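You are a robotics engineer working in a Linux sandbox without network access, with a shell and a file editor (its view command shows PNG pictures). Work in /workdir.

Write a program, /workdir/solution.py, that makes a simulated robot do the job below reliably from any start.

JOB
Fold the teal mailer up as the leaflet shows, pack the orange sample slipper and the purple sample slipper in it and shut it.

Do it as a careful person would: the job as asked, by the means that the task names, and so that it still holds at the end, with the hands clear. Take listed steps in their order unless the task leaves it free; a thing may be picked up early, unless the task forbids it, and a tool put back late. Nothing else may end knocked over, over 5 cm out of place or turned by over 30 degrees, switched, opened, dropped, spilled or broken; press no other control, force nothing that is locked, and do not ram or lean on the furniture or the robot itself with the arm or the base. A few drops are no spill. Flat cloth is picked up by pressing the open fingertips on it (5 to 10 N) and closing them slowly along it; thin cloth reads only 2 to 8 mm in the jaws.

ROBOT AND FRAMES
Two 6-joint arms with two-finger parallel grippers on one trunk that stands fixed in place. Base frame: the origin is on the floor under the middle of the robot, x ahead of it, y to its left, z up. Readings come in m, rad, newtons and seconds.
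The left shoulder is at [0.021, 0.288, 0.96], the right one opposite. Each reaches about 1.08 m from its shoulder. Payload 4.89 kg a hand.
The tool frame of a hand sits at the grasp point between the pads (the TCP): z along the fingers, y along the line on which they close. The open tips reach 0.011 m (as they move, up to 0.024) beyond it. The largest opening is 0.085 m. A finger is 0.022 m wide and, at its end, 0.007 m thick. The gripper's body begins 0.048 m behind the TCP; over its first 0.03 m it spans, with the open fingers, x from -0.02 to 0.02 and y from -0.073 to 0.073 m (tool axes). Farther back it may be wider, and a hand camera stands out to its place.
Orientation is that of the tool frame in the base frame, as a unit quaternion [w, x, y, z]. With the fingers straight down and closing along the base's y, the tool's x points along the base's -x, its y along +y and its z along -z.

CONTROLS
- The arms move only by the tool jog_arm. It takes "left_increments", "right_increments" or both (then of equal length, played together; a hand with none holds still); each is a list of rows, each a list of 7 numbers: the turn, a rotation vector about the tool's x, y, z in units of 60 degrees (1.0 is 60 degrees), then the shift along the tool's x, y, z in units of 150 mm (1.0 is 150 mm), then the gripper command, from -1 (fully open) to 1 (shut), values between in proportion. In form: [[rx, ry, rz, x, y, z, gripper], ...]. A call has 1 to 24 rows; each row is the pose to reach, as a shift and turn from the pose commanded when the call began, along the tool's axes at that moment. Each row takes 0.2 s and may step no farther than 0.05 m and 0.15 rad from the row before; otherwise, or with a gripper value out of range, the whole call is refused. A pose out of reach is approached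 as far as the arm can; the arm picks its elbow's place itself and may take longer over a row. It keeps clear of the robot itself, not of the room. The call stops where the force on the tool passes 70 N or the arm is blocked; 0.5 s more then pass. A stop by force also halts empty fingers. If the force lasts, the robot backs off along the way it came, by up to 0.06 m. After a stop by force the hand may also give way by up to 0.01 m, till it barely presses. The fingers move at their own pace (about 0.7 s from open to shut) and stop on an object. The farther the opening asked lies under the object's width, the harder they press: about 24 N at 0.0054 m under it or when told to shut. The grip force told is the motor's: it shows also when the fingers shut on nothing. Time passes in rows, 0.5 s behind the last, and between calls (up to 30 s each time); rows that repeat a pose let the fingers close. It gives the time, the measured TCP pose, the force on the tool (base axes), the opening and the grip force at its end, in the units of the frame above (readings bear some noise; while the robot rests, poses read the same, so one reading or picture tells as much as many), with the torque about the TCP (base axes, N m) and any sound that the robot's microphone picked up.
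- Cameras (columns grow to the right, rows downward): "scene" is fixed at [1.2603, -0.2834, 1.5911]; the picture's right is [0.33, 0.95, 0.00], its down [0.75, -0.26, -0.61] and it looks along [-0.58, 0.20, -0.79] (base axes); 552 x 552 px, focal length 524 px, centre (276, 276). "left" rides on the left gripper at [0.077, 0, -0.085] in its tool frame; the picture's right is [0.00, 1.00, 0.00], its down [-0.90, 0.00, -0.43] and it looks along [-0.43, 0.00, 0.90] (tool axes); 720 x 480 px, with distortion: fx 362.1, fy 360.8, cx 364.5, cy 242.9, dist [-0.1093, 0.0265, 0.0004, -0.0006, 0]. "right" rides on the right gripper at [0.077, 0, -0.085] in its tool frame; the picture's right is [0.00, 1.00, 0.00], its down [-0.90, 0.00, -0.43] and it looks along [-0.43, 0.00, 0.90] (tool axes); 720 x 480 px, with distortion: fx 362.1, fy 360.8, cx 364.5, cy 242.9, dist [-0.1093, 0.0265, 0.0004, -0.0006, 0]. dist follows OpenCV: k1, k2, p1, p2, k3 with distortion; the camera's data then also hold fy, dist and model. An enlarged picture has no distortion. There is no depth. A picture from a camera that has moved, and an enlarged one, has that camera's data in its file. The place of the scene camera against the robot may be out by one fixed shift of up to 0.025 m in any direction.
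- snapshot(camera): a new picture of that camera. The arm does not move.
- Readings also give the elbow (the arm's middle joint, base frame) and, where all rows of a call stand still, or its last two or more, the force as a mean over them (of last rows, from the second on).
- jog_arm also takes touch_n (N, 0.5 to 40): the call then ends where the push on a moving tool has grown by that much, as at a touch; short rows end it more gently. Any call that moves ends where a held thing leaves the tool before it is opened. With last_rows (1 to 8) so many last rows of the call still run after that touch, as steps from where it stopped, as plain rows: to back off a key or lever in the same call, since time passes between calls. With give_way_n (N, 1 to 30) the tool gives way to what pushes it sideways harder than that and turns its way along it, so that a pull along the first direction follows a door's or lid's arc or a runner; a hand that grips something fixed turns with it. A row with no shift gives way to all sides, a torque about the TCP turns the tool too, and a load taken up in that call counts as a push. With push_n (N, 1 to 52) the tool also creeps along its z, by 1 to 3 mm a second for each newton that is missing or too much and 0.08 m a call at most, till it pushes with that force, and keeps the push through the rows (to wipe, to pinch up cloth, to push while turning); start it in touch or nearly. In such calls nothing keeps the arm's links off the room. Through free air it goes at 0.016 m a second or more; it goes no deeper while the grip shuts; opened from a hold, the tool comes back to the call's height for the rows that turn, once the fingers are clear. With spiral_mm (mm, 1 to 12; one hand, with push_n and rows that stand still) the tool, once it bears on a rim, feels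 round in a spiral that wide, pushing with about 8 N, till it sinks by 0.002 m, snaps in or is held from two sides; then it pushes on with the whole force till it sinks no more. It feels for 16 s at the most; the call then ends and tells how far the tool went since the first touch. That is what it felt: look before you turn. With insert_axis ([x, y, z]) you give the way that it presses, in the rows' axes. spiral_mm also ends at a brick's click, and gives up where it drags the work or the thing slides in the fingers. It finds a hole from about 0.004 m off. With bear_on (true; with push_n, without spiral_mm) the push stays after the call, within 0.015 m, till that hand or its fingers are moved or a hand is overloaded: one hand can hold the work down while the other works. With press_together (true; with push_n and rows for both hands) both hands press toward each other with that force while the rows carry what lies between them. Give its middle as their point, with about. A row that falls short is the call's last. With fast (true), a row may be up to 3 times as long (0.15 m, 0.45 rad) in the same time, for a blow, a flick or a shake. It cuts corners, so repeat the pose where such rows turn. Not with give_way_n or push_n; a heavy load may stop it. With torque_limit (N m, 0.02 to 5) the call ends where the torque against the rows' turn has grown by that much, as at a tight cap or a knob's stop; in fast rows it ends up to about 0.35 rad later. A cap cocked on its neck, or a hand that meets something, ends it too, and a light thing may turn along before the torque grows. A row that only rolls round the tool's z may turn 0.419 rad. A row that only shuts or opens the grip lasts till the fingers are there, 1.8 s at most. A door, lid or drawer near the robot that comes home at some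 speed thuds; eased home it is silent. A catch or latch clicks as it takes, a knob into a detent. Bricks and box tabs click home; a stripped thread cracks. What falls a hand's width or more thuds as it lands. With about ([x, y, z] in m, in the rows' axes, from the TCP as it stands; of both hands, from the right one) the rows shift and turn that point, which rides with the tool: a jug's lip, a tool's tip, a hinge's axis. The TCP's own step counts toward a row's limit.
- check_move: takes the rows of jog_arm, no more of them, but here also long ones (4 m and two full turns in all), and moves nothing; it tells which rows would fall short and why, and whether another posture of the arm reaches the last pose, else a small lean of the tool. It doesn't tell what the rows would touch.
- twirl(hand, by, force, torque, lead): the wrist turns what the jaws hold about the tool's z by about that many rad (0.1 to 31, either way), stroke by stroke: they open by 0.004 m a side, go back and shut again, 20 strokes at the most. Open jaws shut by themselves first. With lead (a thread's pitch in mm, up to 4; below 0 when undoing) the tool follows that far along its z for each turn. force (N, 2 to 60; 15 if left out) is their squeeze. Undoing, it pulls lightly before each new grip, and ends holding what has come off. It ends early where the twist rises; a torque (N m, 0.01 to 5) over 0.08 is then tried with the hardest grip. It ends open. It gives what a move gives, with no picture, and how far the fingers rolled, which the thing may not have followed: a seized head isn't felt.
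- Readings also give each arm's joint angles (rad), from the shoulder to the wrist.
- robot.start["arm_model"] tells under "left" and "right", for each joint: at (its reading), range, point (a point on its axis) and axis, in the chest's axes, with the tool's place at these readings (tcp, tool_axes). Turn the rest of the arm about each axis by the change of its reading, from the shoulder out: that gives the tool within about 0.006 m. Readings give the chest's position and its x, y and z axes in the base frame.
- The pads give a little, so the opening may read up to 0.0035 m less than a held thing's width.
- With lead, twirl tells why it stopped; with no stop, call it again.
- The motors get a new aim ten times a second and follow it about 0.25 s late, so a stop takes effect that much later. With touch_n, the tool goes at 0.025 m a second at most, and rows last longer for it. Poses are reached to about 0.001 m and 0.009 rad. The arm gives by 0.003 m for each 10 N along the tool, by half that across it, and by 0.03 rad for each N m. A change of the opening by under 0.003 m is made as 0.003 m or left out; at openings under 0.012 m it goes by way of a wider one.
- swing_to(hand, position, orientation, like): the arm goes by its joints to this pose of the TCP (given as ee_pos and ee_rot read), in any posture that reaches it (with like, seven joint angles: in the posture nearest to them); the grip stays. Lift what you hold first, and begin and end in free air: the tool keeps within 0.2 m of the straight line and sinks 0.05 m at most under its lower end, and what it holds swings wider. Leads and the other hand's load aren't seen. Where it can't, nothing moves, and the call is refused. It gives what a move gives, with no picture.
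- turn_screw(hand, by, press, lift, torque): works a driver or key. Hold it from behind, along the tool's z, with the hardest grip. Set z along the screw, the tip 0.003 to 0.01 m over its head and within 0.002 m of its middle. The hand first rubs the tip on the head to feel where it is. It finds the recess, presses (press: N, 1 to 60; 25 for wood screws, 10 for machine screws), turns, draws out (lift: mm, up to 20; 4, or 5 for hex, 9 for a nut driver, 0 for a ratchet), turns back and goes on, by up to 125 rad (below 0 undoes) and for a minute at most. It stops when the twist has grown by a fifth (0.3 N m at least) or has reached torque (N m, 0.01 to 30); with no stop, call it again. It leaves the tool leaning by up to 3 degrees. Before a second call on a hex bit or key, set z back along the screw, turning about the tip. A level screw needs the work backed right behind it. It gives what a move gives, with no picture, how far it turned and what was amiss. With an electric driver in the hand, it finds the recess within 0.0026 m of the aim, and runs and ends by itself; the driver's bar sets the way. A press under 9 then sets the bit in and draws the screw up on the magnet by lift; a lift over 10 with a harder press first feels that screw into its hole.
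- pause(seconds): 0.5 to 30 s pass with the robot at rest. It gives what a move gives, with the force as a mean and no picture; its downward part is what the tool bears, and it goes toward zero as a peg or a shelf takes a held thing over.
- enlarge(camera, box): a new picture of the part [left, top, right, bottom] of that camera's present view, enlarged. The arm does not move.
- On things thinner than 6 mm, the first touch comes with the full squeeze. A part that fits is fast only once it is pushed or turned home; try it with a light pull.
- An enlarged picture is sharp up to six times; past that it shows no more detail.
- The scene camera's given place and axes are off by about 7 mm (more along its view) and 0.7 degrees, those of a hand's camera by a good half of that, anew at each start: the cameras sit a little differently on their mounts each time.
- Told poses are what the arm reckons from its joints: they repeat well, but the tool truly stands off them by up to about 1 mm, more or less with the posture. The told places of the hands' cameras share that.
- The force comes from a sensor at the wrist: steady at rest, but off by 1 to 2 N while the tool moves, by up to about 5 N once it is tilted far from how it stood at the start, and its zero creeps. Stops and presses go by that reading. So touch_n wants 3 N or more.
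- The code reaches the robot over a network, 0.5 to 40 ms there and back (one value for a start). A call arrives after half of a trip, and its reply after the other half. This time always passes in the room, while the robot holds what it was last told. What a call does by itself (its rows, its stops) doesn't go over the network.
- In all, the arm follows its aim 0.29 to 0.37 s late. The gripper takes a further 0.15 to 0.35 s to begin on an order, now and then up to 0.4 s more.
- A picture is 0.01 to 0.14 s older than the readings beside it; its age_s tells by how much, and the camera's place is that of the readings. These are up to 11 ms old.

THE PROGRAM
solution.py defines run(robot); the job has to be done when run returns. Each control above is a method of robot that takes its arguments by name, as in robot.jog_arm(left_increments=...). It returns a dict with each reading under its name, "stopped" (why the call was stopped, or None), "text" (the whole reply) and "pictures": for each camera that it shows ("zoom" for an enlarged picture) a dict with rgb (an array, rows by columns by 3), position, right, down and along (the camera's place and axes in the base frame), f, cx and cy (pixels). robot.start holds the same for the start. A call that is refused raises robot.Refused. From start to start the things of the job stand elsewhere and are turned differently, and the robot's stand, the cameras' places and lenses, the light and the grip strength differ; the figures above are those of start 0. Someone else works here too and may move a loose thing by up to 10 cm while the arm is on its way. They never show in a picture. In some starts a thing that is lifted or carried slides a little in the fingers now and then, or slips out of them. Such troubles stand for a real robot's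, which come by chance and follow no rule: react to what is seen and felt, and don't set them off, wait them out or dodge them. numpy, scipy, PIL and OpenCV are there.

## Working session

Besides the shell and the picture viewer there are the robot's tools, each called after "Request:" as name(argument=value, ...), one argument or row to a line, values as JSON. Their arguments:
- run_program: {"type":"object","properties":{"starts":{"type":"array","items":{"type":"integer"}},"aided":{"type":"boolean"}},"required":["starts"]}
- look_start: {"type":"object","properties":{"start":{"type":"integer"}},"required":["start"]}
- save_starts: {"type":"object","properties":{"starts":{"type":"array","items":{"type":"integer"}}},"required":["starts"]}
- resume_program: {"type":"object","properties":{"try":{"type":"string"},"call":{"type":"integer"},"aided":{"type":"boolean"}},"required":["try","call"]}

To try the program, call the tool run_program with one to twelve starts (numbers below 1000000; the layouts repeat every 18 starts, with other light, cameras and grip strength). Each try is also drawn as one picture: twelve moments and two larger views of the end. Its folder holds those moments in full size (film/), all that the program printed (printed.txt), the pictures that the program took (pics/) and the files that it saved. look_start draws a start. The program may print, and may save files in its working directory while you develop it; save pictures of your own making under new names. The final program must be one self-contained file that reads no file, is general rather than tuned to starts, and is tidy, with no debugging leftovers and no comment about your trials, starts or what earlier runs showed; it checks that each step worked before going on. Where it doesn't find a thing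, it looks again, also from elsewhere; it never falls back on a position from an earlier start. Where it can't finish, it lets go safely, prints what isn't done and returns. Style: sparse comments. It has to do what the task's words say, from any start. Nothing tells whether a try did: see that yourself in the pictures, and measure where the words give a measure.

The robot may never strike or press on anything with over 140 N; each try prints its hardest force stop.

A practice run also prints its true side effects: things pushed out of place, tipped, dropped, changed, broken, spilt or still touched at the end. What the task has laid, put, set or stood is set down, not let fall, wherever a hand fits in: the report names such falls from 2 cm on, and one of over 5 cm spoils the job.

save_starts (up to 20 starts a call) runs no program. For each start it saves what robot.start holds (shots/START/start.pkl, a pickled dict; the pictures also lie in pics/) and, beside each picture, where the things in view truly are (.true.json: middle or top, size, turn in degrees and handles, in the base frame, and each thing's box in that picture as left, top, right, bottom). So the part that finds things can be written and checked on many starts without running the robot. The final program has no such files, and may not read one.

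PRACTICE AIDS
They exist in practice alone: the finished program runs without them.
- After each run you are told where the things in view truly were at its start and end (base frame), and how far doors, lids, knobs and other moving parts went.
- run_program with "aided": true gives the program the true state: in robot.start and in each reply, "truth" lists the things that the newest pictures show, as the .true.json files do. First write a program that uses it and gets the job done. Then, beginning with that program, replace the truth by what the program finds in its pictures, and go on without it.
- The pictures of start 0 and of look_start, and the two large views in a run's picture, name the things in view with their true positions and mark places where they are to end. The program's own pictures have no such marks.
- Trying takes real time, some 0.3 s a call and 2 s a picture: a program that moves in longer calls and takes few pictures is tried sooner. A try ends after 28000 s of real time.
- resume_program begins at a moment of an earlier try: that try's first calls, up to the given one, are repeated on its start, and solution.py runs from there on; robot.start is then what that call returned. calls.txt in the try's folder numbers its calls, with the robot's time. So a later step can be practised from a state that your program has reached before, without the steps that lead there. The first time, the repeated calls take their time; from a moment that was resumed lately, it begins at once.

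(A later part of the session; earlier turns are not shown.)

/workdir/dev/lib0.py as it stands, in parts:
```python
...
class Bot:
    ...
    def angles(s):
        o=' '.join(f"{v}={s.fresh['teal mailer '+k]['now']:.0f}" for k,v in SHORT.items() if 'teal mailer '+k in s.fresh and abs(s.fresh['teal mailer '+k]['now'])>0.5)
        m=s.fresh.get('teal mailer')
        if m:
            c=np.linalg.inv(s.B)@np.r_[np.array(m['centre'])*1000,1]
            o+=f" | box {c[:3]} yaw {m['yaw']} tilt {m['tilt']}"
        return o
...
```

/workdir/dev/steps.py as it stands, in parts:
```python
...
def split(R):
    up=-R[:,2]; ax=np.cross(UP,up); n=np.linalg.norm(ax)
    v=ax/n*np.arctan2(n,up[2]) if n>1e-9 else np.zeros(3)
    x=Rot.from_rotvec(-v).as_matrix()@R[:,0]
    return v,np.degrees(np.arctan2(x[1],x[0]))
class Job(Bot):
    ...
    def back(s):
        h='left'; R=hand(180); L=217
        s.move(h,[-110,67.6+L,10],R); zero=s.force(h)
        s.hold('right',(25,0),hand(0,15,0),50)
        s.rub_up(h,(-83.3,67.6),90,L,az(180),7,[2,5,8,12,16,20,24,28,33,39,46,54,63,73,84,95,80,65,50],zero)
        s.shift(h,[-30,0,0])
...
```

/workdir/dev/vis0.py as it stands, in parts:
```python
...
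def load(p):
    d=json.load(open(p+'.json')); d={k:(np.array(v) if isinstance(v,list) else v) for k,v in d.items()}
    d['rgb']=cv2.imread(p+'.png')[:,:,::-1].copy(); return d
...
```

View /workdir/pics/all1.png

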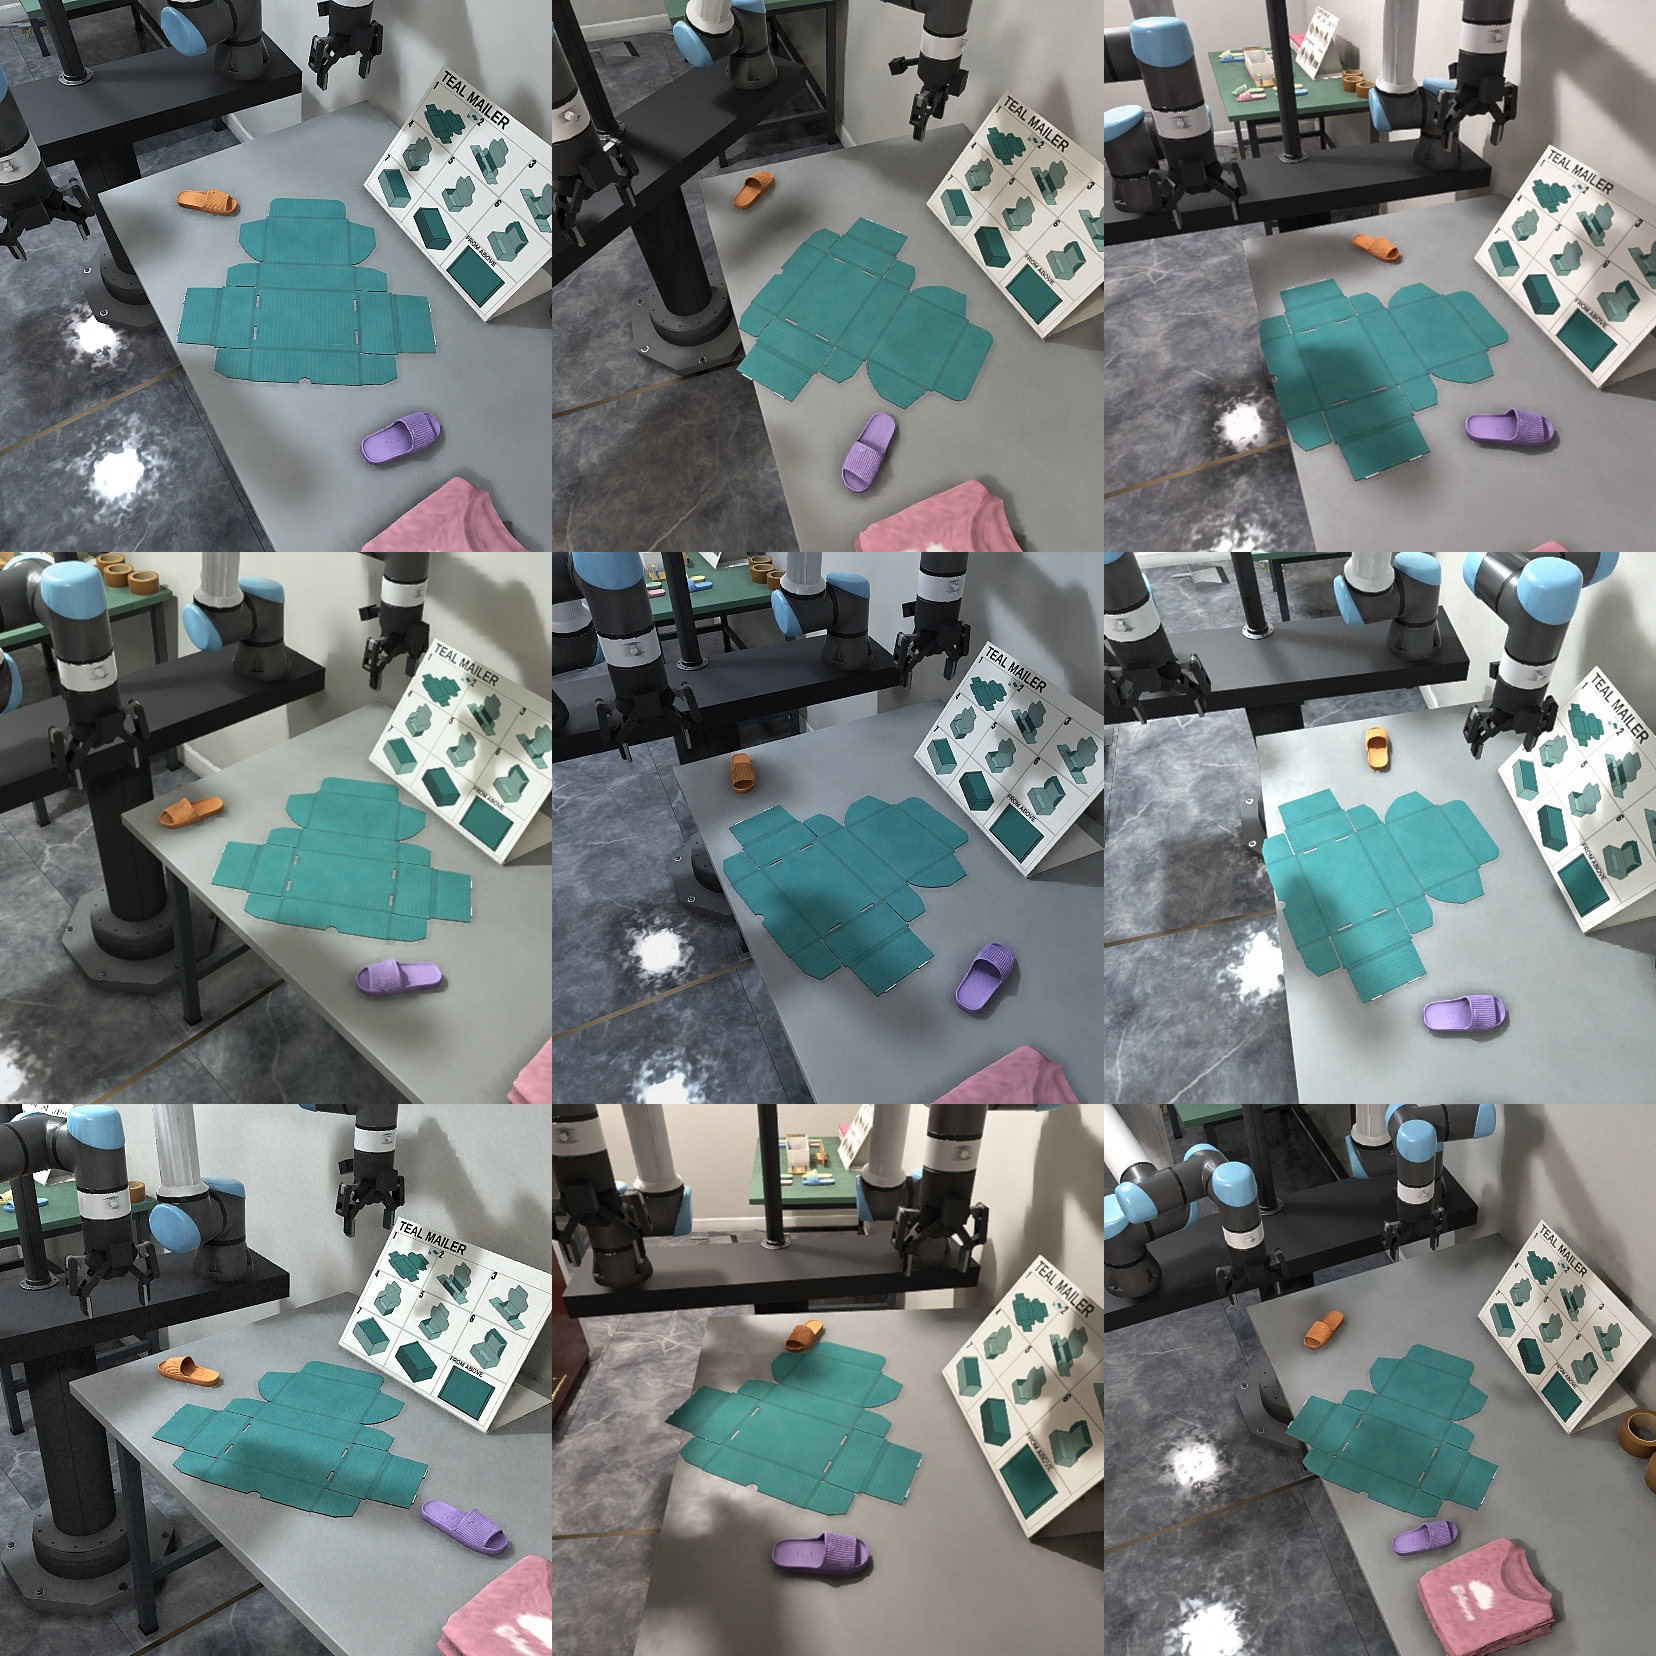

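```bash
mkdir -p /workdir/src; cd /workdir
cat > src/a_geometry.py <<'EOF'
"""Folds the teal mailer, packs both slippers in it and shuts it. Lengths are in mm, angles in degrees."""
import cv2
import numpy as np
from scipy.optimize import least_squares
from scipy.spatial.distance import cdist
from scipy.spatial.transform import Rotation

UP = np.array([0.0, 0.0, 1.0])
HANDS = ("left", "right")
OTHER = {"left": "right", "right": "left"}


class Trouble(Exception):
    """A step did not go as it should."""


def sin(a):
    return np.sin(np.radians(a))


def cos(a):
    return np.cos(np.radians(a))


def bearing(v):
    return np.degrees(np.arctan2(v[1], v[0]))


def wrap(a, period=360):
    return (a + period / 2) % period - period / 2


def length(v):
    return np.linalg.norm(v, axis=-1)


def unit(v):
    return v / np.maximum(length(v), 1e-9)[..., None]


def heading(a):
    return np.array([cos(a), sin(a), 0.0])


def turn(axis, a):
    return Rotation.from_rotvec(np.radians(a) * np.asarray(axis, float)).as_matrix()


def frame(origin, axes=np.eye(3)):
    T = np.eye(4)
    T[:3, :3], T[:3, 3] = axes, origin
    return T


def apply(T, points):
    return np.asarray(points, float) @ T[:3, :3].T + T[:3, 3]


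def placed(x, y, z, yaw):
    return frame([x, y, z], turn(UP, yaw))


def yaw_of(T):
    return bearing(T[:, 0])


# The mailer's own frame: x along its long side, y towards the lid, z up from the table.
CARD = 3.0
HALF_X, HALF_Y = 100.5, 67.6
WALL, EAR_X, WING_X, TUCK_Y = 64.7, 97.3, 89.5, 264.0
LID_Y = HALF_Y + WALL
SIDE, STRIP, INNER = 65.1, 6.9, 62.2


def blank():
    """Each panel of the flat blank: its parent, a point on its crease, the way it extends, its outline."""
    def band(x, y0, y1):
        return [(-x, y0), (x, y0), (x, y1), (-x, y1)]

    corner = [(61.3 + 22 * cos(a), 300 + 22 * sin(a)) for a in (0, 30, 60, 90)]
    tuck = [(83.3, TUCK_Y)] + corner
    panels = {
        "base": (None, None, None, band(HALF_X, -HALF_Y, HALF_Y)),
        "front": ("base", (0, -HALF_Y), 270, band(EAR_X, -LID_Y, -HALF_Y)),
        "back": ("base", (0, HALF_Y), 90, band(EAR_X, HALF_Y, LID_Y)),
        "lid": ("back", (0, LID_Y), 90, band(WING_X, LID_Y, TUCK_Y)),
        "tuck": ("lid", (0, TUCK_Y), 90, tuck + [(-x, y) for x, y in tuck[::-1]]),
    }
    ear = [(EAR_X, 70.5), (157, 70.5), (160.5, 74), (160.5, 114.5), (134, 128), (EAR_X, 130.5)]
    wing = [(WING_X, 135.5), (100, 137.5), (112, 146), (122, 156), (133, 171), (144, 191), (144, 237.5),
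            (WING_X, 256.5)]
    a, b, c = HALF_X + SIDE, HALF_X + SIDE + STRIP, HALF_X + SIDE + STRIP + INNER
    for sx, s in ((1, "right"), (-1, "left")):
        for name, parent, crease, outline in (
                ("front ear", "front", EAR_X, [(x, -y) for x, y in ear]),
                ("back ear", "back", EAR_X, ear),
                ("wing", "lid", WING_X, wing),
                ("wall", "base", HALF_X, [(HALF_X, -69), (a, -69), (a, 69), (HALF_X, 69)]),
                ("strip", s + " wall", a, [(a, -64.7), (b, -64.7), (b, 64.7), (a, 64.7)]),
                ("inner", s + " strip", b, [(b, -64.5), (c, -61.5), (c, 61.5), (b, 64.5)])):
            panels[f"{s} {name}"] = (parent, (sx * crease, 0), 90 - 90 * sx, [(sx * x, y) for x, y in outline])
    for name, (parent, crease, out, outline) in panels.items():
        outline = np.array(outline, float)
        if cv2.contourArea(outline.astype(np.float32), True) < 0:
            outline = outline[::-1]
        panels[name] = (parent, crease, out, outline)
    return panels


PANELS = blank()


def panel_frames(folds):
    """Where each panel of the flat blank goes when the creases stand at these angles."""
    frames = {}
    for name, (parent, crease, out, _) in PANELS.items():
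        if parent is None:
            frames[name] = np.eye(4)
            continue
        R, pivot = turn(heading(out - 90), folds.get(name, 0)), np.r_[crease, CARD / 2]
        frames[name] = frames[parent] @ frame(pivot - R @ pivot, R)
    return frames


def outside(outline, xy):
    """How far points lie outside a convex, anticlockwise outline."""
    edge = np.roll(outline, -1, 0) - outline
    normal = unit(np.c_[edge[:, 1], -edge[:, 0]])
    return (xy @ normal.T - (normal * outline).sum(1)).max(-1)


def card_distance(points, frames, skip=()):
    nearest = np.full(points.shape[:-1], np.inf)
    for name, T in frames.items():
        if name not in skip:
            p = (points - T[:3, 3]) @ T[:3, :3]
            along, across = outside(PANELS[name][3], p[..., :2]), np.abs(p[..., 2] - CARD / 2) - CARD / 2
            nearest = np.minimum(nearest, np.hypot(np.maximum(along, 0), np.maximum(across, 0)))
    return nearest


# A hand's pose is six numbers and the opening: the fingertips' middle, the lean of the hand's
# body from upright along x and y, and the bearing of its camera side.
def pose(tip, camera, lean=0, towards=0, width=0):
    return np.r_[tip, lean * cos(towards), lean * sin(towards), camera, width]


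def moved(p, shift=(0, 0, 0), width=None):
    p = np.array(p, float)
    p[..., :3] += shift
    if width is not None:
        p[..., 6] = width
    return p


def carried(T, p):
    """The same poses with the frame T, which stands level, applied to them."""
    p = np.array(p, float)
    p[..., :3] = apply(T, p[..., :3])
    p[..., 3:5] = p[..., 3:5] @ T[:2, :2].T
    p[..., 5] += yaw_of(T)
    return p


def tool_axes(p):
    p = np.asarray(p, float)
    c, s, o = cos(p[..., 5]), sin(p[..., 5]), np.zeros(p.shape[:-1])
    upright = np.stack([np.stack([c, s, o], -1), np.stack([s, -c, o], -1), np.stack([o, o, o - 1], -1)], -1)
    lean = np.radians(np.stack([-p[..., 4], p[..., 3], o], -1))
    return Rotation.from_rotvec(lean.reshape(-1, 3)).as_matrix().reshape(upright.shape) @ upright


def pose_from_axes(tip, R, width):
    up = -R[:, 2]
    lean, towards = np.degrees(np.arctan2(np.hypot(*up[:2]), up[2])), bearing(up)
    return pose(tip, bearing(turn(heading(towards + 90), -lean) @ R[:, 0]), lean, towards, width)


def finger_length(width):
    """How far the fingertips reach beyond the TCP; they swing forward as they close."""
    return np.sqrt(57.5 ** 2 - (width / 2 - 5.7) ** 2) - 33


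def tcp_of(p):
    R = tool_axes(p)
    return p[..., :3] - R[..., 2] * finger_length(p[..., 6])[..., None], R


def resample(path, step=8.0, degrees=4.0):
    path = np.asarray(path, float)
    out = [path[:1]]
    for a, b in zip(path[:-1], path[1:]):
        n = int(np.ceil(max(length(b[:3] - a[:3]) / step, length(b[3:6] - a[3:6]) / degrees, 1)))
        out.append(a + (b - a) * (np.arange(1, n + 1) / n)[:, None])
    return np.concatenate(out)


def hand_spheres(width):
    """Balls that cover a hand, in its tool frame: x, y, z, radius."""
    y, z, shut = width / 2, finger_length(width), 1 - width / 85
    knuckle = np.array([0, 62 - 7 * shut, -87 + 24 * shut, 10])
    elbow = np.array([0, y + 24, z - 51, 10])
    half = [elbow, knuckle, (elbow + knuckle) / 2, (0, 40, -80, 12)]
    for x in (-1, 1):
        half += [(7 * x, y + 3, z - 4, 4.3), (6 * x, y + 3.5, z - 11, 5.3), (4 * x, y + 6, z - 21, 8),
                 (4 * x, y + 6, z - 32, 8), (11 * x, y + 7, z - 44, 9), (11 * x, (y + 20) / 2, z / 2 - 61, 9)]
    half = np.array(half, float)
    body = [(0, 0, -96, 34), (0, 0, -122, 42), (0, 0, -150, 43), (0, 0, -178, 43), (0, 0, -208, 43),
            (0, 0, -242, 46), (0, 0, -270, 46), (80, 0, -100, 25), (52, 0, -112, 14), (-43, 0, -91, 19),
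            (-43, 0, -112, 19)]
    return np.concatenate([half, half * [1, -1, 1, 1], body])


class Arm:
    """Closed-form kinematics of one arm, elbow up."""

    def __init__(self, model, chest):
        p = np.array(model["point"]) * 1000
        across = np.array(model["axis"][1])
        self.base = chest + p[0]
        self.shoulder_side, self.elbow_side, self.wrist_side = (p[[1, 3, 5]] - p[0]) @ across
        flat = p - np.outer((p - p[0]) @ across, across)
        self.upper, self.fore = length(flat[3] - flat[1]), length(flat[4] - flat[3])
        self.link = np.array(model["axis"][5]) @ (p[6] - p[5]) * np.sign(model["axis"][0][2]) * -1
        self.hand = (np.array(model["tcp"]) * 1000 - p[5]) @ np.array(model["tool_axes"][2])

    def solve(self, p):
        """The reach to spare, the wrist's roll and the balls that cover arm and hand at these poses."""
        p = np.atleast_2d(p)
        tcp, R = tcp_of(p)
        wrist = tcp - self.hand * R[..., 2]
        d = wrist - self.base
        a = np.arctan2(d[:, 1], d[:, 0]) - np.arcsin(np.clip(self.wrist_side / length(d[:, :2]), -1, 1))
        ahead, across = np.c_[np.cos(a), np.sin(a), 0 * a], np.c_[-np.sin(a), np.cos(a), 0 * a]
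        link = unit(np.cross(R[..., 2], across))
        corner = wrist - self.link * link
        f, h = ((corner - self.base) * ahead).sum(1), corner[:, 2] - self.base[2]
        span = np.hypot(f, h)
        spare = np.minimum(self.upper + self.fore - span, span - 220)
        rise = np.arctan2(h, f) + np.arccos(np.clip(
            (self.upper ** 2 + span ** 2 - self.fore ** 2) / (2 * self.upper * span), -1, 1))
        elbow = self.base + self.upper * (ahead * np.cos(rise)[:, None] + UP * np.sin(rise)[:, None])
        roll = np.degrees(np.arctan2((link * R[..., 1]).sum(1), -(link * R[..., 0]).sum(1)))
        shoulder, inner = across * self.shoulder_side, across * self.elbow_side
        end = corner - across * (self.wrist_side - self.elbow_side)
        links = [(self.base + shoulder * 1.1, elbow + shoulder * 1.1, 6, 62), (elbow + inner, end, 8, 52),
                 (end - shoulder * 0.1, corner, 3, 47), (corner - 15 * link, wrist, 3, 47)]
        balls = [np.c_[u + (v - u) * t, np.full(len(p), r)] for u, v, n, r in links for t in np.linspace(0, 1, n)]
        widths, index = np.unique(np.round(p[:, 6] / 3) * 3, return_inverse=True)
        hand = np.array([hand_spheres(min(w, 85)) for w in widths])[index]
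        hand[..., :3] = tcp[:, None] + hand[..., :3] @ R.transpose(0, 2, 1)
        return spare, roll, np.concatenate([hand, np.stack(balls, 1)], 1)
EOF
cat > dev/t1.py <<'EOF'
import pickle,sys; sys.path.insert(0,'/workdir/src')
from a_geometry import *
np.set_printoptions(precision=1,suppress=True,linewidth=200)
for i in (0,1,17):
  s=pickle.load(open(f'/workdir/shots/{i}/start.pkl','rb'))
  for h in HANDS:
    a=Arm(s['arm_model'][h],np.array(s['chest position'])*1000)
    q=s[h+'_ee_rot']; R=Rotation.from_quat([*q[1:],q[0]]).as_matrix(); w=85
    p=pose_from_axes(np.array(s[h+'_ee_pos'])*1000+R[:,2]*finger_length(w),R,w)
    sp,roll,b=a.solve(p)
    print(h,{k:np.round(v,1) for k,v in vars(a).items()} if i==0 else '',p,sp,roll,np.degrees(s[h+'_joint angles'][6]),b[0,-14],np.array(s[h+'_elbow'])*1000,b.shape)
EOF
python dev/t1.py
```

```text
left {'base': array([ 59.9, 420. , 960. ]), 'shoulder_side': np.float64(-138.0), 'elbow_side': np.float64(-7.0), 'wrist_side': np.float64(-134.0), 'upper': np.float64(425.0), 'fore': np.float64(392.0), 'link': np.float64(100.0), 'hand': np.float64(242.1)} [ 591.4  121.  1049.9   -0.    -0.   180.    85. ] [214.7] [-16.7] 16.615776058793873 [ 162.1  382.1 1370.8   52. ] [ 161.9  381.9 1371. ] (1, 63, 4)
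right {'base': array([  59.9, -420. ,  960. ]), 'shoulder_side': np.float64(138.0), 'elbow_side': np.float64(7.0), 'wrist_side': np.float64(134.0), 'upper': np.float64(425.0), 'fore': np.float64(392.0), 'link': np.float64(100.0), 'hand': np.float64(242.0)} [ 591.4 -357.4 1062.6   -0.    -0.  -179.9   85. ] [267.9] [-7.9] -7.792226013779197 [  92.7 -417.4 1383.8   52. ] [  93.  -417.2 1384.1] (1, 63, 4)
left  [ 554.6  -84.1  982.4   -0.    -0.  -179.9   85. ] [162.5] [-34.7] 34.72124238492788 [ 230.9  293.6 1327.8   52. ] [ 231.1  294.1 1328.2] (1, 63, 4)
right  [ 467.  -575.  1058.9   -0.1   -0.  -179.9   85. ] [251.8] [-38.9] -38.9038342893829 [   8.  -369.  1378.6   52. ] [   8.1 -369.  1379.2] (1, 63, 4)
left  [ 532.6  174.8 1037.7   -0.    -0.   180.    85. ] [286.] [-12.8] 12.776958831417359 [  92.   405.4 1383.7   52. ] [  92.   405.9 1384. ] (1, 63, 4)
right  [ 528.  -188.  1042.5   -0.    -0.   180.    85. ] [291.2] [11.5] 11.516451682129548 [  81.2 -408.7 1384.5   52. ] [  81. -409. 1384.] (1, 63, 4)
```

```bash
cd /workdir; cat > src/b_motion.py <<'EOF'
from a_geometry import *


SLIPPER_HALF = np.array([69.5, 27.5])
LEAFLET = np.array([420.0, 193.0, 265.0])


class World:
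    """What is known of the table and the things on it. The leaflet's frame lies under its front edge."""

    def __init__(self):
        self.box, self.folds, self.leaflet, self.slippers = np.eye(4), {}, None, {}

    @property
    def table(self):
        return self.box[2, 3]

    def room_distance(self, points):
        p = apply(np.linalg.inv(self.leaflet), points)
        wide, deep, high = LEAFLET
        face = (p[..., 2] * deep - p[..., 1] * high) / np.hypot(deep, high)
        leaflet = np.hypot(np.maximum(np.maximum(face, p[..., 2] - high), -p[..., 1]).clip(0),
                           (np.abs(p[..., 0]) - wide / 2).clip(0))
        wall = deep + 15 - p[..., 1]
        beam = np.hypot((points[..., 0] - 180).clip(0), (points[..., 2] - 810).clip(0))
        post = length(points[..., :2] - [20, 0]) - 35
        return np.minimum.reduce([leaflet, wall, beam, post])

    def things_distance(self, points, folds=None, skip=()):
        nearest = points[..., 2] - self.table
        if "box" not in skip:
            local = apply(np.linalg.inv(self.box), points)
            nearest = np.minimum(nearest, card_distance(local, panel_frames(folds or self.folds), skip))
        for name, T in self.slippers.items():
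            if name not in skip:
                p = np.abs(apply(np.linalg.inv(T), points) - [0, 0, 21]) - [*SLIPPER_HALF - 12, 9]
                nearest = np.minimum(nearest, length(p.clip(0)) - 12)
        return nearest


class Motion:
    """Moves the hands. Poses are given in the base frame."""

    def __init__(self, robot):
        self.robot, self.reading, self.world = robot, robot.start, World()
        chest = np.array(robot.start["chest position"]) * 1000
        self.arms = {h: Arm(robot.start["arm_model"][h], chest) for h in HANDS}
        self.aim = {h: self.measured(h) for h in HANDS}
        self.random = np.random.default_rng(0)

    def call(self, name, **arguments):
        reply = getattr(self.robot, name)(**arguments)
        if "left_ee_pos" in reply:
            self.reading = reply
        return reply

    def tool(self, h):
        w, x, y, z = self.reading[h + "_ee_rot"]
        return frame(np.array(self.reading[h + "_ee_pos"]) * 1000, Rotation.from_quat([x, y, z, w]).as_matrix())

    def width(self, h):
        return float(np.clip(self.reading[h + "_width"] * 1000, 0, 85))

    def measured(self, h):
        T, width = self.tool(h), self.width(h)
        return pose_from_axes(T[:3, 3] + T[:3, 2] * finger_length(width), T[:3, :3], width)

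    def force(self, h):
        return np.array(self.reading.get(h + "_mean force", self.reading[h + "_ft_force"]))

    def rows(self, paths, step, degrees):
        """Cuts the hands' paths, which have as many poses each, into rows of like timing."""
        full = {}
        for h, path in paths.items():
            full[h] = np.vstack([self.aim[h], path])
            full[h][:, 5] = np.unwrap(full[h][:, 5], period=360)
        counts = 1
        for path in full.values():
            shift, turned = np.diff(tcp_of(path)[0], axis=0), np.diff(path[:, 3:6], axis=0)
            angle = length(turned[:, :2]) + np.abs(turned[:, 2])
            counts = np.maximum(counts, np.ceil(np.maximum(length(shift) / step, angle / degrees) - 1e-6))
        return {h: np.concatenate([a + (b - a) * (np.arange(1, n + 1) / n)[:, None]
                                   for a, b, n in zip(path[:-1], path[1:], counts)]) for h, path in full.items()}

    def play(self, paths, step=40, degrees=7.5, rest=0, **options):
        rows = {h: np.vstack([r] + [r[-1]] * rest) for h, r in self.rows(paths, step, degrees).items()}
        for first in range(0, len(rows[next(iter(rows))]), 24):
            increments = {}
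            for h in rows:
                part = rows[h][first:first + 24]
                (tcp, R), (tcp0, R0) = tcp_of(part), tcp_of(self.aim[h])
                increments[h + "_increments"] = np.c_[
                    Rotation.from_matrix(R0.T @ R).as_rotvec() / (np.pi / 3), (tcp - tcp0) @ R0 / 150,
                    np.clip(1 - 2 * part[:, 6] / 85, -1, 1)].tolist()
                self.aim[h] = part[-1]
            reply = self.call("jog_arm", **increments, **options)
            if reply["stopped"] or "out of reach" in reply["text"]:
                for h in HANDS:
                    self.adopt(h)
                raise Trouble(f"a move was stopped ({reply['stopped'] or 'out of reach'})")

    def adopt(self, h):
        """Takes the place where the hand stands for the one that it was sent to."""
        p, width = self.measured(h), self.aim[h][6]
        self.aim[h] = moved(p, tool_axes(p)[:, 2] * (finger_length(width) - finger_length(p[6])), width)

    def go(self, h, *path, **options):
        self.play({h: np.vstack(path)}, **options)

    def shift(self, h, by=(0, 0, 0), width=None, **options):
        self.go(h, moved(self.aim[h], by, width), **options)

    def clearance(self, h, path, other=None, folds=None, skip=()):
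        """For each pose: the least room left round the arm, in mm; negative if it cannot be taken."""
        spare, roll, balls = self.arms[h].solve(path)
        centres, radii = balls[..., :3], balls[..., 3]
        theirs = self.arms[OTHER[h]].solve(self.aim[OTHER[h]] if other is None else other)[2][0]
        arms = (cdist(centres.reshape(-1, 3), theirs[:, :3]) - theirs[:, 3]).min(1).reshape(radii.shape)
        free = np.minimum(self.world.room_distance(centres)[:, :-20].min(1, initial=999) * 0 + 999, 999)
        room = self.world.room_distance(centres) - radii
        room[:, -20:-17] = 999
        things = self.world.things_distance(centres, folds, skip) - radii
        return np.minimum.reduce([free, room.min(1) - 10, things.min(1), (arms - radii).min(1) - 10, spare,
                                  (171 - np.abs(roll)) * 3])

    def route(self, h, goal, skip=(), margin=22):
        """Finds a way through free air: back out, cross over at some height, and go in."""
        start = self.aim[h]
        ends = self.clearance(h, np.vstack([start, goal]), skip=skip)
        if ends[1] < -6:
            raise Trouble(f"the {h} hand has no room at its goal")

        def legs(p, height, along_tool, out):
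            way = -tool_axes(p)[:, 2] if along_tool else UP
            rise = max(self.world.table + height - p[2], 0)
            first = moved(p, way * min(rise / way[2], out))
            return [first, moved(first, UP * max(self.world.table + height - first[2], 0))]

        def candidates():
            for height in (0, 45, 100, 160, 230, 300):
                for a, b in ((0, 0), (1, 1), (0, 1), (1, 0))[:4 if height else 1]:
                    yield legs(start, height, a, 90), legs(goal, height, b, 90), None
            for _ in range(150):
                height, a, b = self.random.uniform(20, 330), *self.random.integers(0, 2, 2)
                first, last = (legs(p, height, k, self.random.uniform(20, 150)) for p, k in ((start, a), (goal, b)))
                for leg in (first, last):
                    leg[1] = moved(leg[1], np.r_[self.random.normal(0, 50, 2), 0])
                yield first, last, np.r_[self.random.normal(0, 80, 2), self.random.uniform(0, 60)]

        best, near = (-np.inf, None), wrap(goal[5] - start[5])
        for first, last, detour in candidates():
            for turned in (near, near - 360 * np.sign(near)):
                tail = np.vstack([last[::-1], goal])
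                tail[:, 5] = start[5] + turned
                middle = (first[1] + tail[0]) / 2
                if detour is not None:
                    middle = moved(middle, detour) * [1, 1, 1, 0.3, 0.3, 1, 1]
                way = np.vstack([start, *first, middle, tail])
                dense = resample(way, 12, 6)
                if np.abs(self.arms[h].solve(dense)[1]).max() > 174:
                    continue
                gone = np.r_[0, np.cumsum(length(np.diff(dense[:, :6], axis=0)))]
                need = np.minimum(margin, np.minimum(ends[0] + 0.15 * gone, ends[1] + 0.15 * (gone[-1] - gone)) - 3)
                score = (self.clearance(h, dense, skip=skip) - need).min()
                if score > best[0]:
                    best = score, way
                break
            if best[0] >= 0:
                break
        if best[0] < -margin / 2:
            raise Trouble(f"no free way for the {h} hand")
        way = best[1]
        return resample(way[np.r_[True, length(np.diff(way, axis=0)) > 1e-6]], 1e9, 90)

    def travel(self, h, goal, skip=()):
        self.go(h, self.route(h, goal, skip))
        if length(tcp_of(self.measured(h))[0] - tcp_of(self.aim[h])[0]) > 3:
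            self.adopt(h)
            self.go(h, goal, step=10)
EOF
python - <<'EOF'
import re
p='/workdir/src/b_motion.py'; s=open(p).read()
s=s.replace("        free = np.minimum(self.world.room_distance(centres)[:, :-20].min(1, initial=999) * 0 + 999, 999)\n","").replace("reduce([free, room.min(1)","reduce([room.min(1)").replace("        room[:, -20:-17] = 999\n","")
open(p,'w').write(s)
EOF
cat > dev/devtools.py <<'EOF'
import sys,inspect; sys.path.insert(0,'/workdir/src')
from a_geometry import *
np.set_printoptions(precision=1,suppress=True,linewidth=200)
LOG=None
def log(*a):
    global LOG
    LOG=LOG or open('log.txt','a'); print(*a,file=LOG); LOG.flush()
NAMES={'front wall':('front','F'),'back wall':('back','B'),'lid':('lid','Lid'),'tuck flap':('tuck','Tk')}
for s in ('left','right'):
    for k,v,c in (('front ear','front ear','fe'),('back ear','back ear','be'),('outer wall','wall','O'),('wall top','strip','T'),('inner wall','inner','I'),('lid wing','wing','W')): NAMES[f'{s} {k}']=(f'{s} {v}',s[0]+c)
def true_box(T):
    A=[];C=[]
    for n,p in (('',(0,0)),(' front wall',(0,-67.6)),(' back wall',(0,67.6)),(' left outer wall',(-100.5,0)),(' right outer wall',(100.5,0))):
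        t=T.get('teal mailer'+n)
        if t: A.append(p); C.append(np.array(t['pivot' if n else 'centre'][:2])*1000)
    if not A: return None
    A=np.array(A,float);C=np.array(C); a=A-A.mean(0); c=C-C.mean(0)
    y=T['teal mailer']['yaw'] if 'teal mailer' in T else None
    if len(A)>1:
        y2=np.degrees(np.arctan2((a[:,0]*c[:,1]-a[:,1]*c[:,0]).sum(),(a*c).sum())); y=y2 if y is None else y+np.clip(wrap(y2-y),-0.4,0.4)*(len(A)>2)
    if y is None: return None
    return placed(*(C.mean(0)-turn(UP,y)[:2,:2]@A.mean(0)),739.5,y)
def true_leaflet(t):
    return placed(*(np.array(t['centre'][:2])*1000-96.5*heading(t['yaw']+90)[:2]),739.5,t['yaw'])
def true_slipper(t):
    return placed(*(np.array(t['centre'][:2])*1000),t['centre'][2]*1000-21.5,t['yaw']+90)
class Logged:
    n=0; fresh={}; seen=None
    def note(s,r):
        if s.seen is None: s.seen={}
        s.fresh={t['name']:t for t in r.get('truth',[])}; s.seen.update(s.fresh)
    def angles(s):
        o=' '.join(f"{c}={s.fresh['teal mailer '+k]['now']:.0f}" for k,(v,c) in NAMES.items() if 'teal mailer '+k in s.fresh and abs(s.fresh['teal mailer '+k]['now'])>1.5)
        m=s.fresh.get('teal mailer')
        if m:
            c=apply(np.linalg.inv(s.world.box),np.array(m['centre'])*1000); dy=wrap(m['yaw']-yaw_of(s.world.box))
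            if length(c[:2])>1.2 or abs(dy)>0.9 or m['tilt']: o+=f" | BOX {c} {dy:.1f} tilt {m['tilt']}"
        return o
    def call(s,name,**k):
        r=super().call(name,**k); s.n+=1; s.note(r)
        who=[f.function for f in inspect.stack(0)[1:8] if f.function not in ('play','go','shift','call','run','<module>','attempt')][:2]
        o=f"#{s.n} {'<'.join(who)} "
        if name=='jog_arm':
            Bi=np.linalg.inv(s.world.box)
            for h in HANDS:
                f=Bi[:3,:3]@s.force(h)
                if h+'_increments' in k: o+=f"{h[0].upper()}{apply(Bi,s.measured(h)[:3])} f{f} w{s.width(h):.0f} "
                elif length(f)>3: o+=f"({h[0]} f{f.round()}) "
            extra=[l for l in r['text'].split('\n') if not any(l.startswith(p) for p in ("stopped in","stops so far","t:",'left_','right_','chest','left joints allow','right joints allow'))]
            log(o+s.angles(),('STOP '+r['stopped'][:90]) if r['stopped'] else '',*extra)
        else: log(o+name,k.get('camera',''),s.angles())
        return r
    def truth(s,snap=True):
        if snap: s.call('snapshot',camera='scene')
        W=s.world; B=true_box(s.fresh)
        if B is not None: W.box=B
        for k,(v,c) in NAMES.items():
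            if 'teal mailer '+k in s.seen: W.folds[v]=s.seen['teal mailer '+k]['now']
        if 'mailer leaflet' in s.seen: W.leaflet=true_leaflet(s.seen['mailer leaflet'])
        for c in ('orange','purple'):
            if c+' sample slipper' in s.seen: W.slippers[c]=true_slipper(s.seen[c+' sample slipper'])
        log('truth',W.box[:2,3],round(yaw_of(W.box),1))
    def zoom(s,p,half,c='scene'):
        pic=s.robot.start['pictures'].get(c) or s.call('snapshot',camera=c)['pictures'][c]
        d=apply(s.world.box,p)/1000-pic['position']; z=d@pic['along']
        u=pic['cx']+pic['f']*(d@pic['right'])/z; v=pic['cy']+pic['f']*(d@pic['down'])/z; e=half/1000*pic['f']/z
        H,W=pic['rgb'].shape[:2]; u=np.clip(u,e,W-e); v=np.clip(v,e,H-e)
        s.call('enlarge',camera=c,box=[int(u-e),int(v-e),int(u+e),int(v+e)])
EOF
cat > dev/l.sh <<'EOF'
#!/bin/bash
cat $(ls -d /workdir/runs/* | tail -1)/log.txt | sed 's/  */ /g; s/\[ /[/g; s/\. / /g; s/\.\]/]/g' | grep -v "${1:-^$}" | cut -c1-230
EOF
```

```text
(no output)
```

```bash
cd /workdir; cat > dev/t2.py <<'EOF'
import sys; sys.path.insert(0,'/workdir/src')
from a_geometry import *
np.set_printoptions(precision=1,suppress=True,linewidth=200)
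def balls(p):
    tcp,R=tcp_of(p); b=hand_spheres(p[6]); return b[:,:3]@R.T+tcp,b[:,3]
def clear(p,folds,skip,minr=6):
    c,r=balls(p); k=r>minr
    return min((card_distance(c,panel_frames(folds),skip)-r)[k].min(),(c[:,2]-r)[k].min())
def ear(e,lx,ly,cam,W=90,sy=1,r=50,up=22):
    u=np.array([0,sy*cos(W),sin(W)]); n=np.array([0,-sy*sin(W),cos(W)]); X=np.array([1,0,0.])
    p=np.array([0,0,0,lx,ly,cam,0.]); R=tool_axes(p)
    d=X*cos(e)+n*sin(e); o=X*sin(e)-n*cos(e)
    p[:3]=np.array([97.3,sy*67.6,1.5])+u*up+d*r+o*(1.5+11*abs(o@R[:,0])+5*abs(o@R[:,1]))
    return p
if __name__=='__main__':
  for cam in (270,315,0):
    print('cam',cam)
    for e in (-65,-40,-20,0,20,40,60,80,100,130,160,176):
        res=[]
        for lx in range(0,52,5):
            for ly in range(-40,25,5):
                p=ear(e,lx,ly,cam)
                c=min(clear(p,{'front':90,'back':W,'right front ear':90,'right back ear':e},('right back ear',)) for W in (84,97))
                res.append((min(c,9)-0.1*np.hypot(lx,ly),c,lx,ly))
        print(e,np.array(max(res)[1:]),end=' ')
    print()
EOF
python dev/t2.py
```

```text
cam 270
-65 [14.2 35.   0. ] -40 [ 9.2 25.   0. ] -20 [ 9.5 20.   5. ] 0 [ 9.4 15.  15. ] 20 [ 13.  15. -25.] 40 [ 11.5  15.  -15. ] 60 [  9.6  20.  -10. ] 80 [ 10.7  20.  -20. ] 100 [10.2 40.   0. ] 130 [  7.7   0.  -25. ] 160 [  9.   0. -30.] 176 [ -3.   0. -30.] 
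cam 315
-65 [12.4 10.  15. ] -40 [11.  0. 20.] -20 [ 11.  30. -15.] 0 [ 9.7 25.  -5. ] 20 [11.2 25.   5. ] 40 [ 10.4   0.  -25. ] 60 [ 10.   0. -20.] 80 [  9.7  10.  -15. ] 100 [  8.6  45.  -10. ] 130 [ 10.2   0.  -20. ] 160 [ 11.7   0.  -30. ] 176 [  6.3  20.  -40. ] 
cam 0
-65 [13.7 35.   0. ] -40 [ 9. 20. 10.] -20 [12.9 15.  15. ] 0 [12.5 15.  20. ] 20 [ 10.9  15.  -20. ] 40 [ 11.6  15.  -15. ] 60 [ 14.4  20.  -10. ] 80 [  8.7  25.  -10. ] 100 [ 8.5 35.   0. ] 130 [ 5.7 50.   0. ] 160 [  3.3   5.  -35. ] 176 [ -3.3   0.  -40. ] 
```

```bash
cd /workdir; cat > dev/t3.py <<'EOF'
from t2 import *
E=np.linspace(-65,168,16); L=[(lx,ly) for lx in range(0,47,4) for ly in range(-36,13,4)]; La=np.array(L)
for cam in (270,300):
    C=np.array([[min(clear(ear(e,lx,ly,cam),{'front':90,'back':W,'right front ear':90,'right back ear':e},('right back ear',)) for W in (84,96 if e<120 else 92)) for lx,ly in L] for e in E])
    cost=np.maximum(10-C,0)**2+0.05*length(La)
    D=cdist(La,La)**2*0.03
    V=cost[0]; back=[]
    for c in cost[1:]:
        M=V[:,None]+D; back.append(M.argmin(0)); V=M.min(0)+c
    k=[V.argmin()]
    for b in back[::-1]: k.append(b[k[-1]])
    k=k[::-1]
    print(cam,[(int(e),*L[j],int(C[i,j])) for i,(e,j) in enumerate(zip(E,k))])
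EOF
cd dev; python t3.py
```

```text
270 [(-65, 40, 0, 21), (-49, 40, 0, 20), (-33, 40, 0, 13), (-18, 44, 0, 12), (-2, 44, 0, 13), (12, 44, 0, 17), (28, 44, 0, 14), (43, 44, 0, 11), (59, 44, 0, 14), (74, 44, 0, 21), (90, 44, 0, 14), (105, 44, 0, 9), (121, 12, -12, 4), (136, 8, -20, 9), (152, 4, -24, 16), (168, 0, -28, 7)]
300 [(-65, 44, 12, 18), (-49, 44, 12, 15), (-33, 44, 12, 13), (-18, 44, 8, 14), (-2, 40, 4, 13), (12, 36, 0, 11), (28, 32, -4, 22), (43, 32, -8, 21), (59, 32, -12, 12), (74, 32, -16, 13), (90, 32, -16, 10), (105, 32, -12, 2), (121, 8, -12, 6), (136, 8, -16, 10), (152, 8, -20, 12), (168, 8, -24, 10)]
```

```bash
cd /workdir/dev; sed -i "s/'right front ear':90/'right front ear':-30/" t3.py; python t3.py; python - <<'EOF'
from t2 import *
for e in np.linspace(-65,172,14):
    p=ear(e,np.interp(e,[60,160],[12,5]),np.interp(e,[0,90,160],[-8,-8,3]),270,sy=-1,r=46)
    print(int(e),[int(clear(p,{'front':W,'back':95,'right back ear':88,'right front ear':e},('right front ear',))) for W in (84,95)],end=' ')
EOF
```

```text
270 [(-65, 40, 0, 21), (-49, 40, 0, 20), (-33, 40, 0, 13), (-18, 44, 0, 12), (-2, 44, 0, 13), (12, 40, -4, 9), (28, 36, -12, 10), (43, 32, -12, 20), (59, 28, -12, 25), (74, 24, -16, 12), (90, 20, -20, 13), (105, 16, -20, 13), (121, 12, -20, 21), (136, 8, -20, 16), (152, 4, -24, 16), (168, 0, -28, 7)]
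300 [(-65, 44, 12, 18), (-49, 44, 12, 15), (-33, 44, 12, 13), (-18, 44, 8, 14), (-2, 40, 4, 13), (12, 36, 0, 11), (28, 32, -4, 22), (43, 32, -8, 21), (59, 32, -12, 12), (74, 28, -16, 9), (90, 24, -16, 10), (105, 20, -16, 11), (121, 16, -16, 20), (136, 12, -16, 14), (152, 8, -20, 12), (168, 8, -24, 10)]
-65 [25, 34] -46 [28, 34] -28 [27, 34] -10 [25, 34] 7 [23, 28] 26 [22, 23] 44 [26, 19] 62 [29, 16] 80 [16, 16] 99 [11, 11] 117 [11, 11] 135 [18, 13] 153 [19, 6] 172 [6, -5] 
```

```bash
cd /workdir; cat > src/c_paths.py <<'EOF'
from b_motion import *


# The hands' paths, in the mailer's frame, for its right side; the left side's are their mirror images.
def mirrored(path, sx):
    path = np.array(path, float)
    if sx < 0:
        path[..., [0, 3]] *= -1
        path[..., 5] = 180 - path[..., 5]
    return path


def tip_radius(p, way):
    """How far the shut fingertips stand out from their middle in this direction."""
    R = tool_axes(p)
    return 11 * abs(way @ R[:, 0]) + 4.5 * abs(way @ R[:, 1])


def against(point, way, p):
    """The pose p, moved so that its fingertips touch a face at this point from the side that way points to."""
    return moved(p, point + way * tip_radius(p, way) - p[:3])


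def sweep_path(crease, out, reach, lap, angles, leans, camera=None):
    """Pushes a flap over from behind, with the fingers lapping its free edge."""
    o, path = heading(out), []
    for a, lean in zip(angles, np.broadcast_to(leans, len(angles))):
        along, behind = o * cos(a) + UP * sin(a), o * sin(a) - UP * cos(a)
        touch = reach * along - lap * (o * sin(lean) + UP * cos(lean) if a < 90 - lean else along)
        tip = np.r_[crease, CARD / 2] + CARD / 2 * behind + touch + 11 * (o * cos(lean) - UP * sin(lean))
        path.append(pose(tip, out if camera is None else camera, lean, out))
    return np.array(path)


def ear_path(sy):
    path = []
    for e in np.linspace(-65, 172, 20):
        if sy > 0:
            lean = np.interp(e, [0, 168], [44, 0]), np.interp(e, [0, 28, 59, 90, 136, 168], [0, -12, -13, -20, -21, -28])
        else:
            lean = np.interp(e, [60, 160], [12, 5]), np.interp(e, [90, 165], [-8, 8])
        along, behind = heading(-sy * e), heading(sy * (90 - e))
        point = [EAR_X, sy * HALF_Y, 23] + along * np.interp(e, [0, 60], [50, 45]) + behind * CARD / 2
        path.append(against(point, behind, np.r_[0, 0, 0, lean, 270, 0]))
    return np.array(path)


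def roll_path():
    """One open hand raises the side wall with its inner finger, rolls it over and straddles it."""
    def inner_finger(x, z, width=56):
        return pose([x + width / 2, 0, z], 270, width=width)

    path = [inner_finger(HALF_X + 12 + 134 * cos(a), 134 * sin(a) - 18.5) for a in np.arange(25, 91, 8.0)]
    path += [inner_finger(100 - 48 * cos(a) + 6 * sin(a), 70 + 48 * sin(a)) for a in np.arange(75, -1, -12.5)]
    path += [inner_finger(103 - width, z, width) for z, width in ((60, 53), (52, 40), (44, 28), (36, 19), (22, 17))]
    return np.array(path)
EOF
cat > src/e_steps.py <<'EOF'
from c_paths import *


class Steps(Motion):
    def on(self, path):
        return carried(self.world.box, path)

    def local(self, h):
        return carried(np.linalg.inv(self.world.box), self.aim[h])

    def felt(self, h, zero):
        return (self.force(h) - zero) @ self.world.box[:3, :3]

    def nudge(self, h, by, width=None, **options):
        self.shift(h, self.world.box[:3, :3] @ by, width, **options)

    def rest_pose(self, h):
        side = 1 if h == "left" else -1
        return pose([390, side * 300, self.world.table + 330], 180, width=self.aim[h][6])

    def withdraw(self, h):
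        self.travel(h, self.rest_pose(h))

    def best_hold(self, h, spots, work, states=({},)):
        """The pose for holding the card down that leaves most room, also to the other hand on its path."""
        poses = np.array([pose([x, y, 0], camera, lean, towards) for x, y in spots for camera in (0, 90, 180, 270)
                          for lean, towards in [(0, 0)] + [(l, t) for l in (15, 30) for t in range(0, 360, 45)]])
        for p in poses:
            p[2] = CARD + tip_radius(p, UP)
        above = self.on(moved(poses, UP * 30))
        arm, far = self.arms[h], self.rest_pose(OTHER[h])
        score = np.min([self.clearance(h, self.on(poses), far, {**self.world.folds, **state}, blunt=True)
                        for state in states], 0)
        score = np.minimum(np.minimum(score, 25), self.clearance(h, above, far))
        theirs = self.arms[OTHER[h]].solve(self.on(resample(work, 25, 15)))[2].reshape(-1, 4)
        for i in np.argsort(-score)[:120]:
            mine = arm.solve(self.on(poses[i]))[2][0]
            score[i] = 100 + min(score[i], (cdist(mine[:, :3], theirs[:, :3]) - theirs[:, 3] - mine[:, 3:]).min() - 10)
        score -= 100 + length(poses[:, 3:5]) / 10
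        return poses[score.argmax()], score.max()

    def hold(self, h, spots, force, work, states=({},)):
        """Presses the card on the table with the shut fingertips, without pushing it sideways."""
        p, room = self.best_hold(h, spots, work, states)
        self.said('hold', p, room)
        if room < -5:
            raise Trouble("no room to hold the mailer down")
        self.travel(h, self.on(moved(p, UP * 8)))
        zero = self.force(h)
        self.nudge(h, -UP * (8.5 + force / 4), step=6)
        for _ in range(5):
            f = self.felt(h, zero)
            if length(f[:2]) < 2.5 and abs(f[2] - force) < 0.1 * force + 1:
                return
            self.nudge(h, np.r_[f[:2] / 3, np.clip((f[2] - force) / 2.1, -9, 9)], step=6)
        if abs(self.felt(h, zero)[2] - force) > 0.3 * force:
            raise Trouble("the card is not held down")

    def let_go(self, h):
        p = self.aim[h].copy()
        p[:3] = self.measured(h)[:3]
        self.go(h, moved(p, UP * 2), moved(p, UP * 12), step=8)

    def fold_ear(self, h, sx, sy):
        side = "right" if sx > 0 else "left"
        name, path = f"{side} {'back' if sy > 0 else 'front'} ear", self.on(mirrored(ear_path(sy), sx))
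        self.travel(h, path[0])
        self.go(h, path, step=15, rest=2)
        self.go(h, path[:-8:-1], moved(path[-8], UP * 45), step=20)
        self.world.folds[name] = 88

    def fold_ears(self, sx):
        h = "right" if sx > 0 else "left"
        work = mirrored(np.vstack([ear_path(1), ear_path(-1)]), sx)
        self.withdraw(h)
        self.hold(OTHER[h], [(-sx * x, y) for x in (20, 45) for y in (-25, 0)], 22, work, ({"back": 100},))
        self.fold_ear(h, sx, 1)
        self.fold_ear(h, sx, -1)

    def stand_walls(self, h, sx):
        """Eases the front and back walls in as far as their creases will let them stay."""
        path = self.on([pose([sx * 50, y, 45], 270) for y in (-110, -75)])
        self.travel(h, path[0])
        self.go(h, path, path[0], step=12)
        path = self.on(sweep_path((sx * 50, HALF_Y), 90, 254.4, 20, np.arange(60, 98, 6.0), 0, 270))
        self.travel(h, path[0])
        self.go(h, path, step=20, rest=2)
        self.go(h, moved(path[-3], UP * 20), moved(path[-3], UP * 50))

    def bite(self, h, edge, normal, camera, force):
        """Creeps sideways against a card's edge until it presses with this force; gives the way it went."""
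        self.go(h, self.on([pose(edge + normal * d, camera) for d in (17, 14)]), step=4, rest=1)
        zero, gap, f = self.force(h), 3, 0
        while f < force:
            gap -= 1.5 if f < force - 3 else 1
            if gap < -5 - force / 1.5:
                raise Trouble("the card's edge is not where it was seen")
            self.go(h, self.on(pose(edge + normal * (11 + gap), camera)))
            f = self.felt(h, zero) @ normal
        return gap

    def lift_edge(self, h, crease, out, reach, force, angles):
        """Carries a flap's free edge up by friction, pressing it towards its crease all the way."""
        o, pivot = heading(out), np.r_[crease, -0.3]
        self.travel(h, self.on(pose(pivot + o * (reach + 18) + UP * 9, out)))
        zero = self.force(h)
        r, last = reach + self.bite(h, pivot + o * reach, o, out, force - 1), 0
        for a in angles:
            f, before = self.felt(h, zero), r
            if last and f @ o < 0.2 * force:
                raise Trouble("the flap slipped off the finger")
            r -= np.clip((force - f @ (o * cos(last) + UP * sin(last))) / 2.2, -1, 1.5)
            n = int(np.ceil((a - last) / 5))
            way = zip(np.linspace(last, a, n + 1)[1:], np.linspace(before, r, n + 1)[1:])
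            self.go(h, self.on([pose(pivot + o * (11 + 1.5 * sin(b) + q * cos(b)) + UP * q * sin(b), out)
                                for b, q in way]), step=6)
            last = a
        return r

    def side_work(self, sx):
        return mirrored(np.vstack([pose([255, 0, 0], 0), pose([130, 0, 115], 0), roll_path()]), sx)

    def raise_side(self, h, sx):
        side, out = "right" if sx > 0 else "left", 90 - 90 * sx
        r = self.lift_edge(h, (sx * HALF_X, 0), out, 134.2, 4.5, (3, 7, 11, 15, 20, 25, 31, 38, 46))
        path = self.on([pose([sx * (HALF_X + 11 + r * cos(a) + 1.5 * sin(a)), 0,
                              r * sin(a) - np.interp(a, [46, 65], [0, 16])], out) for a in np.arange(50, 96, 5.0)])
        self.go(h, path, step=12, rest=2)
        self.go(h, path[::-1], step=20)
        self.nudge(h, [sx * 50, 0, 0])
        self.world.folds.update({side + " wall": 27, side + " strip": 21, side + " inner": 2})

    def roll_side(self, h, sx):
        path = self.on(mirrored(roll_path(), sx))
        self.travel(h, path[0])
        self.go(h, path[:-4], step=15)
        for p in path[-4:]: self.go(h, p, step=6)
        self.go(h, self.on(pose([sx * 97, 0, 20], 270)), rest=4)
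        self.nudge(h, -UP * 4)
        self.go(h, self.on(pose([sx * 97, 0, 20], 270, width=30)), rest=3)
        self.nudge(h, UP * 120)
EOF
python - <<'EOF'
p='/workdir/src/b_motion.py'; s=open(p).read()
s=s.replace("folds=None, skip=()):\n        \"\"\"For each pose","folds=None, skip=(), blunt=False):\n        \"\"\"For each pose").replace("""        things = self.world.things_distance(centres, folds, skip) - radii
""","""        things = self.world.things_distance(centres, folds, skip) - radii
        if blunt:
            things[radii < 8.5] = np.inf
""")
open(p,'w').write(s)
EOF
cat > solution.py <<'EOF'
import sys; sys.path.insert(0,'/workdir/dev')
from devtools import *
from e_steps import *
class J(Logged,Steps):
    def said(s,*a): log(*a)
def run(robot):
    b=J(robot); b.note(robot.start); b.truth()
    b.world.leaflet=true_leaflet({'centre':[.656,.509],'yaw':12}); b.world.folds.update({'front':83,'back':97,'left front ear':-41,'right front ear':-41,'left back ear':-40,'right back ear':-40})
    b.withdraw('left'); b.fold_ears(1); b.let_go('left'); b.withdraw('right'); b.truth()
    b.fold_ears(-1); b.stand_walls('left',-1); b.let_go('right'); b.withdraw('left'); b.withdraw('right'); b.truth()
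EOF
```

```text
(no output)
```

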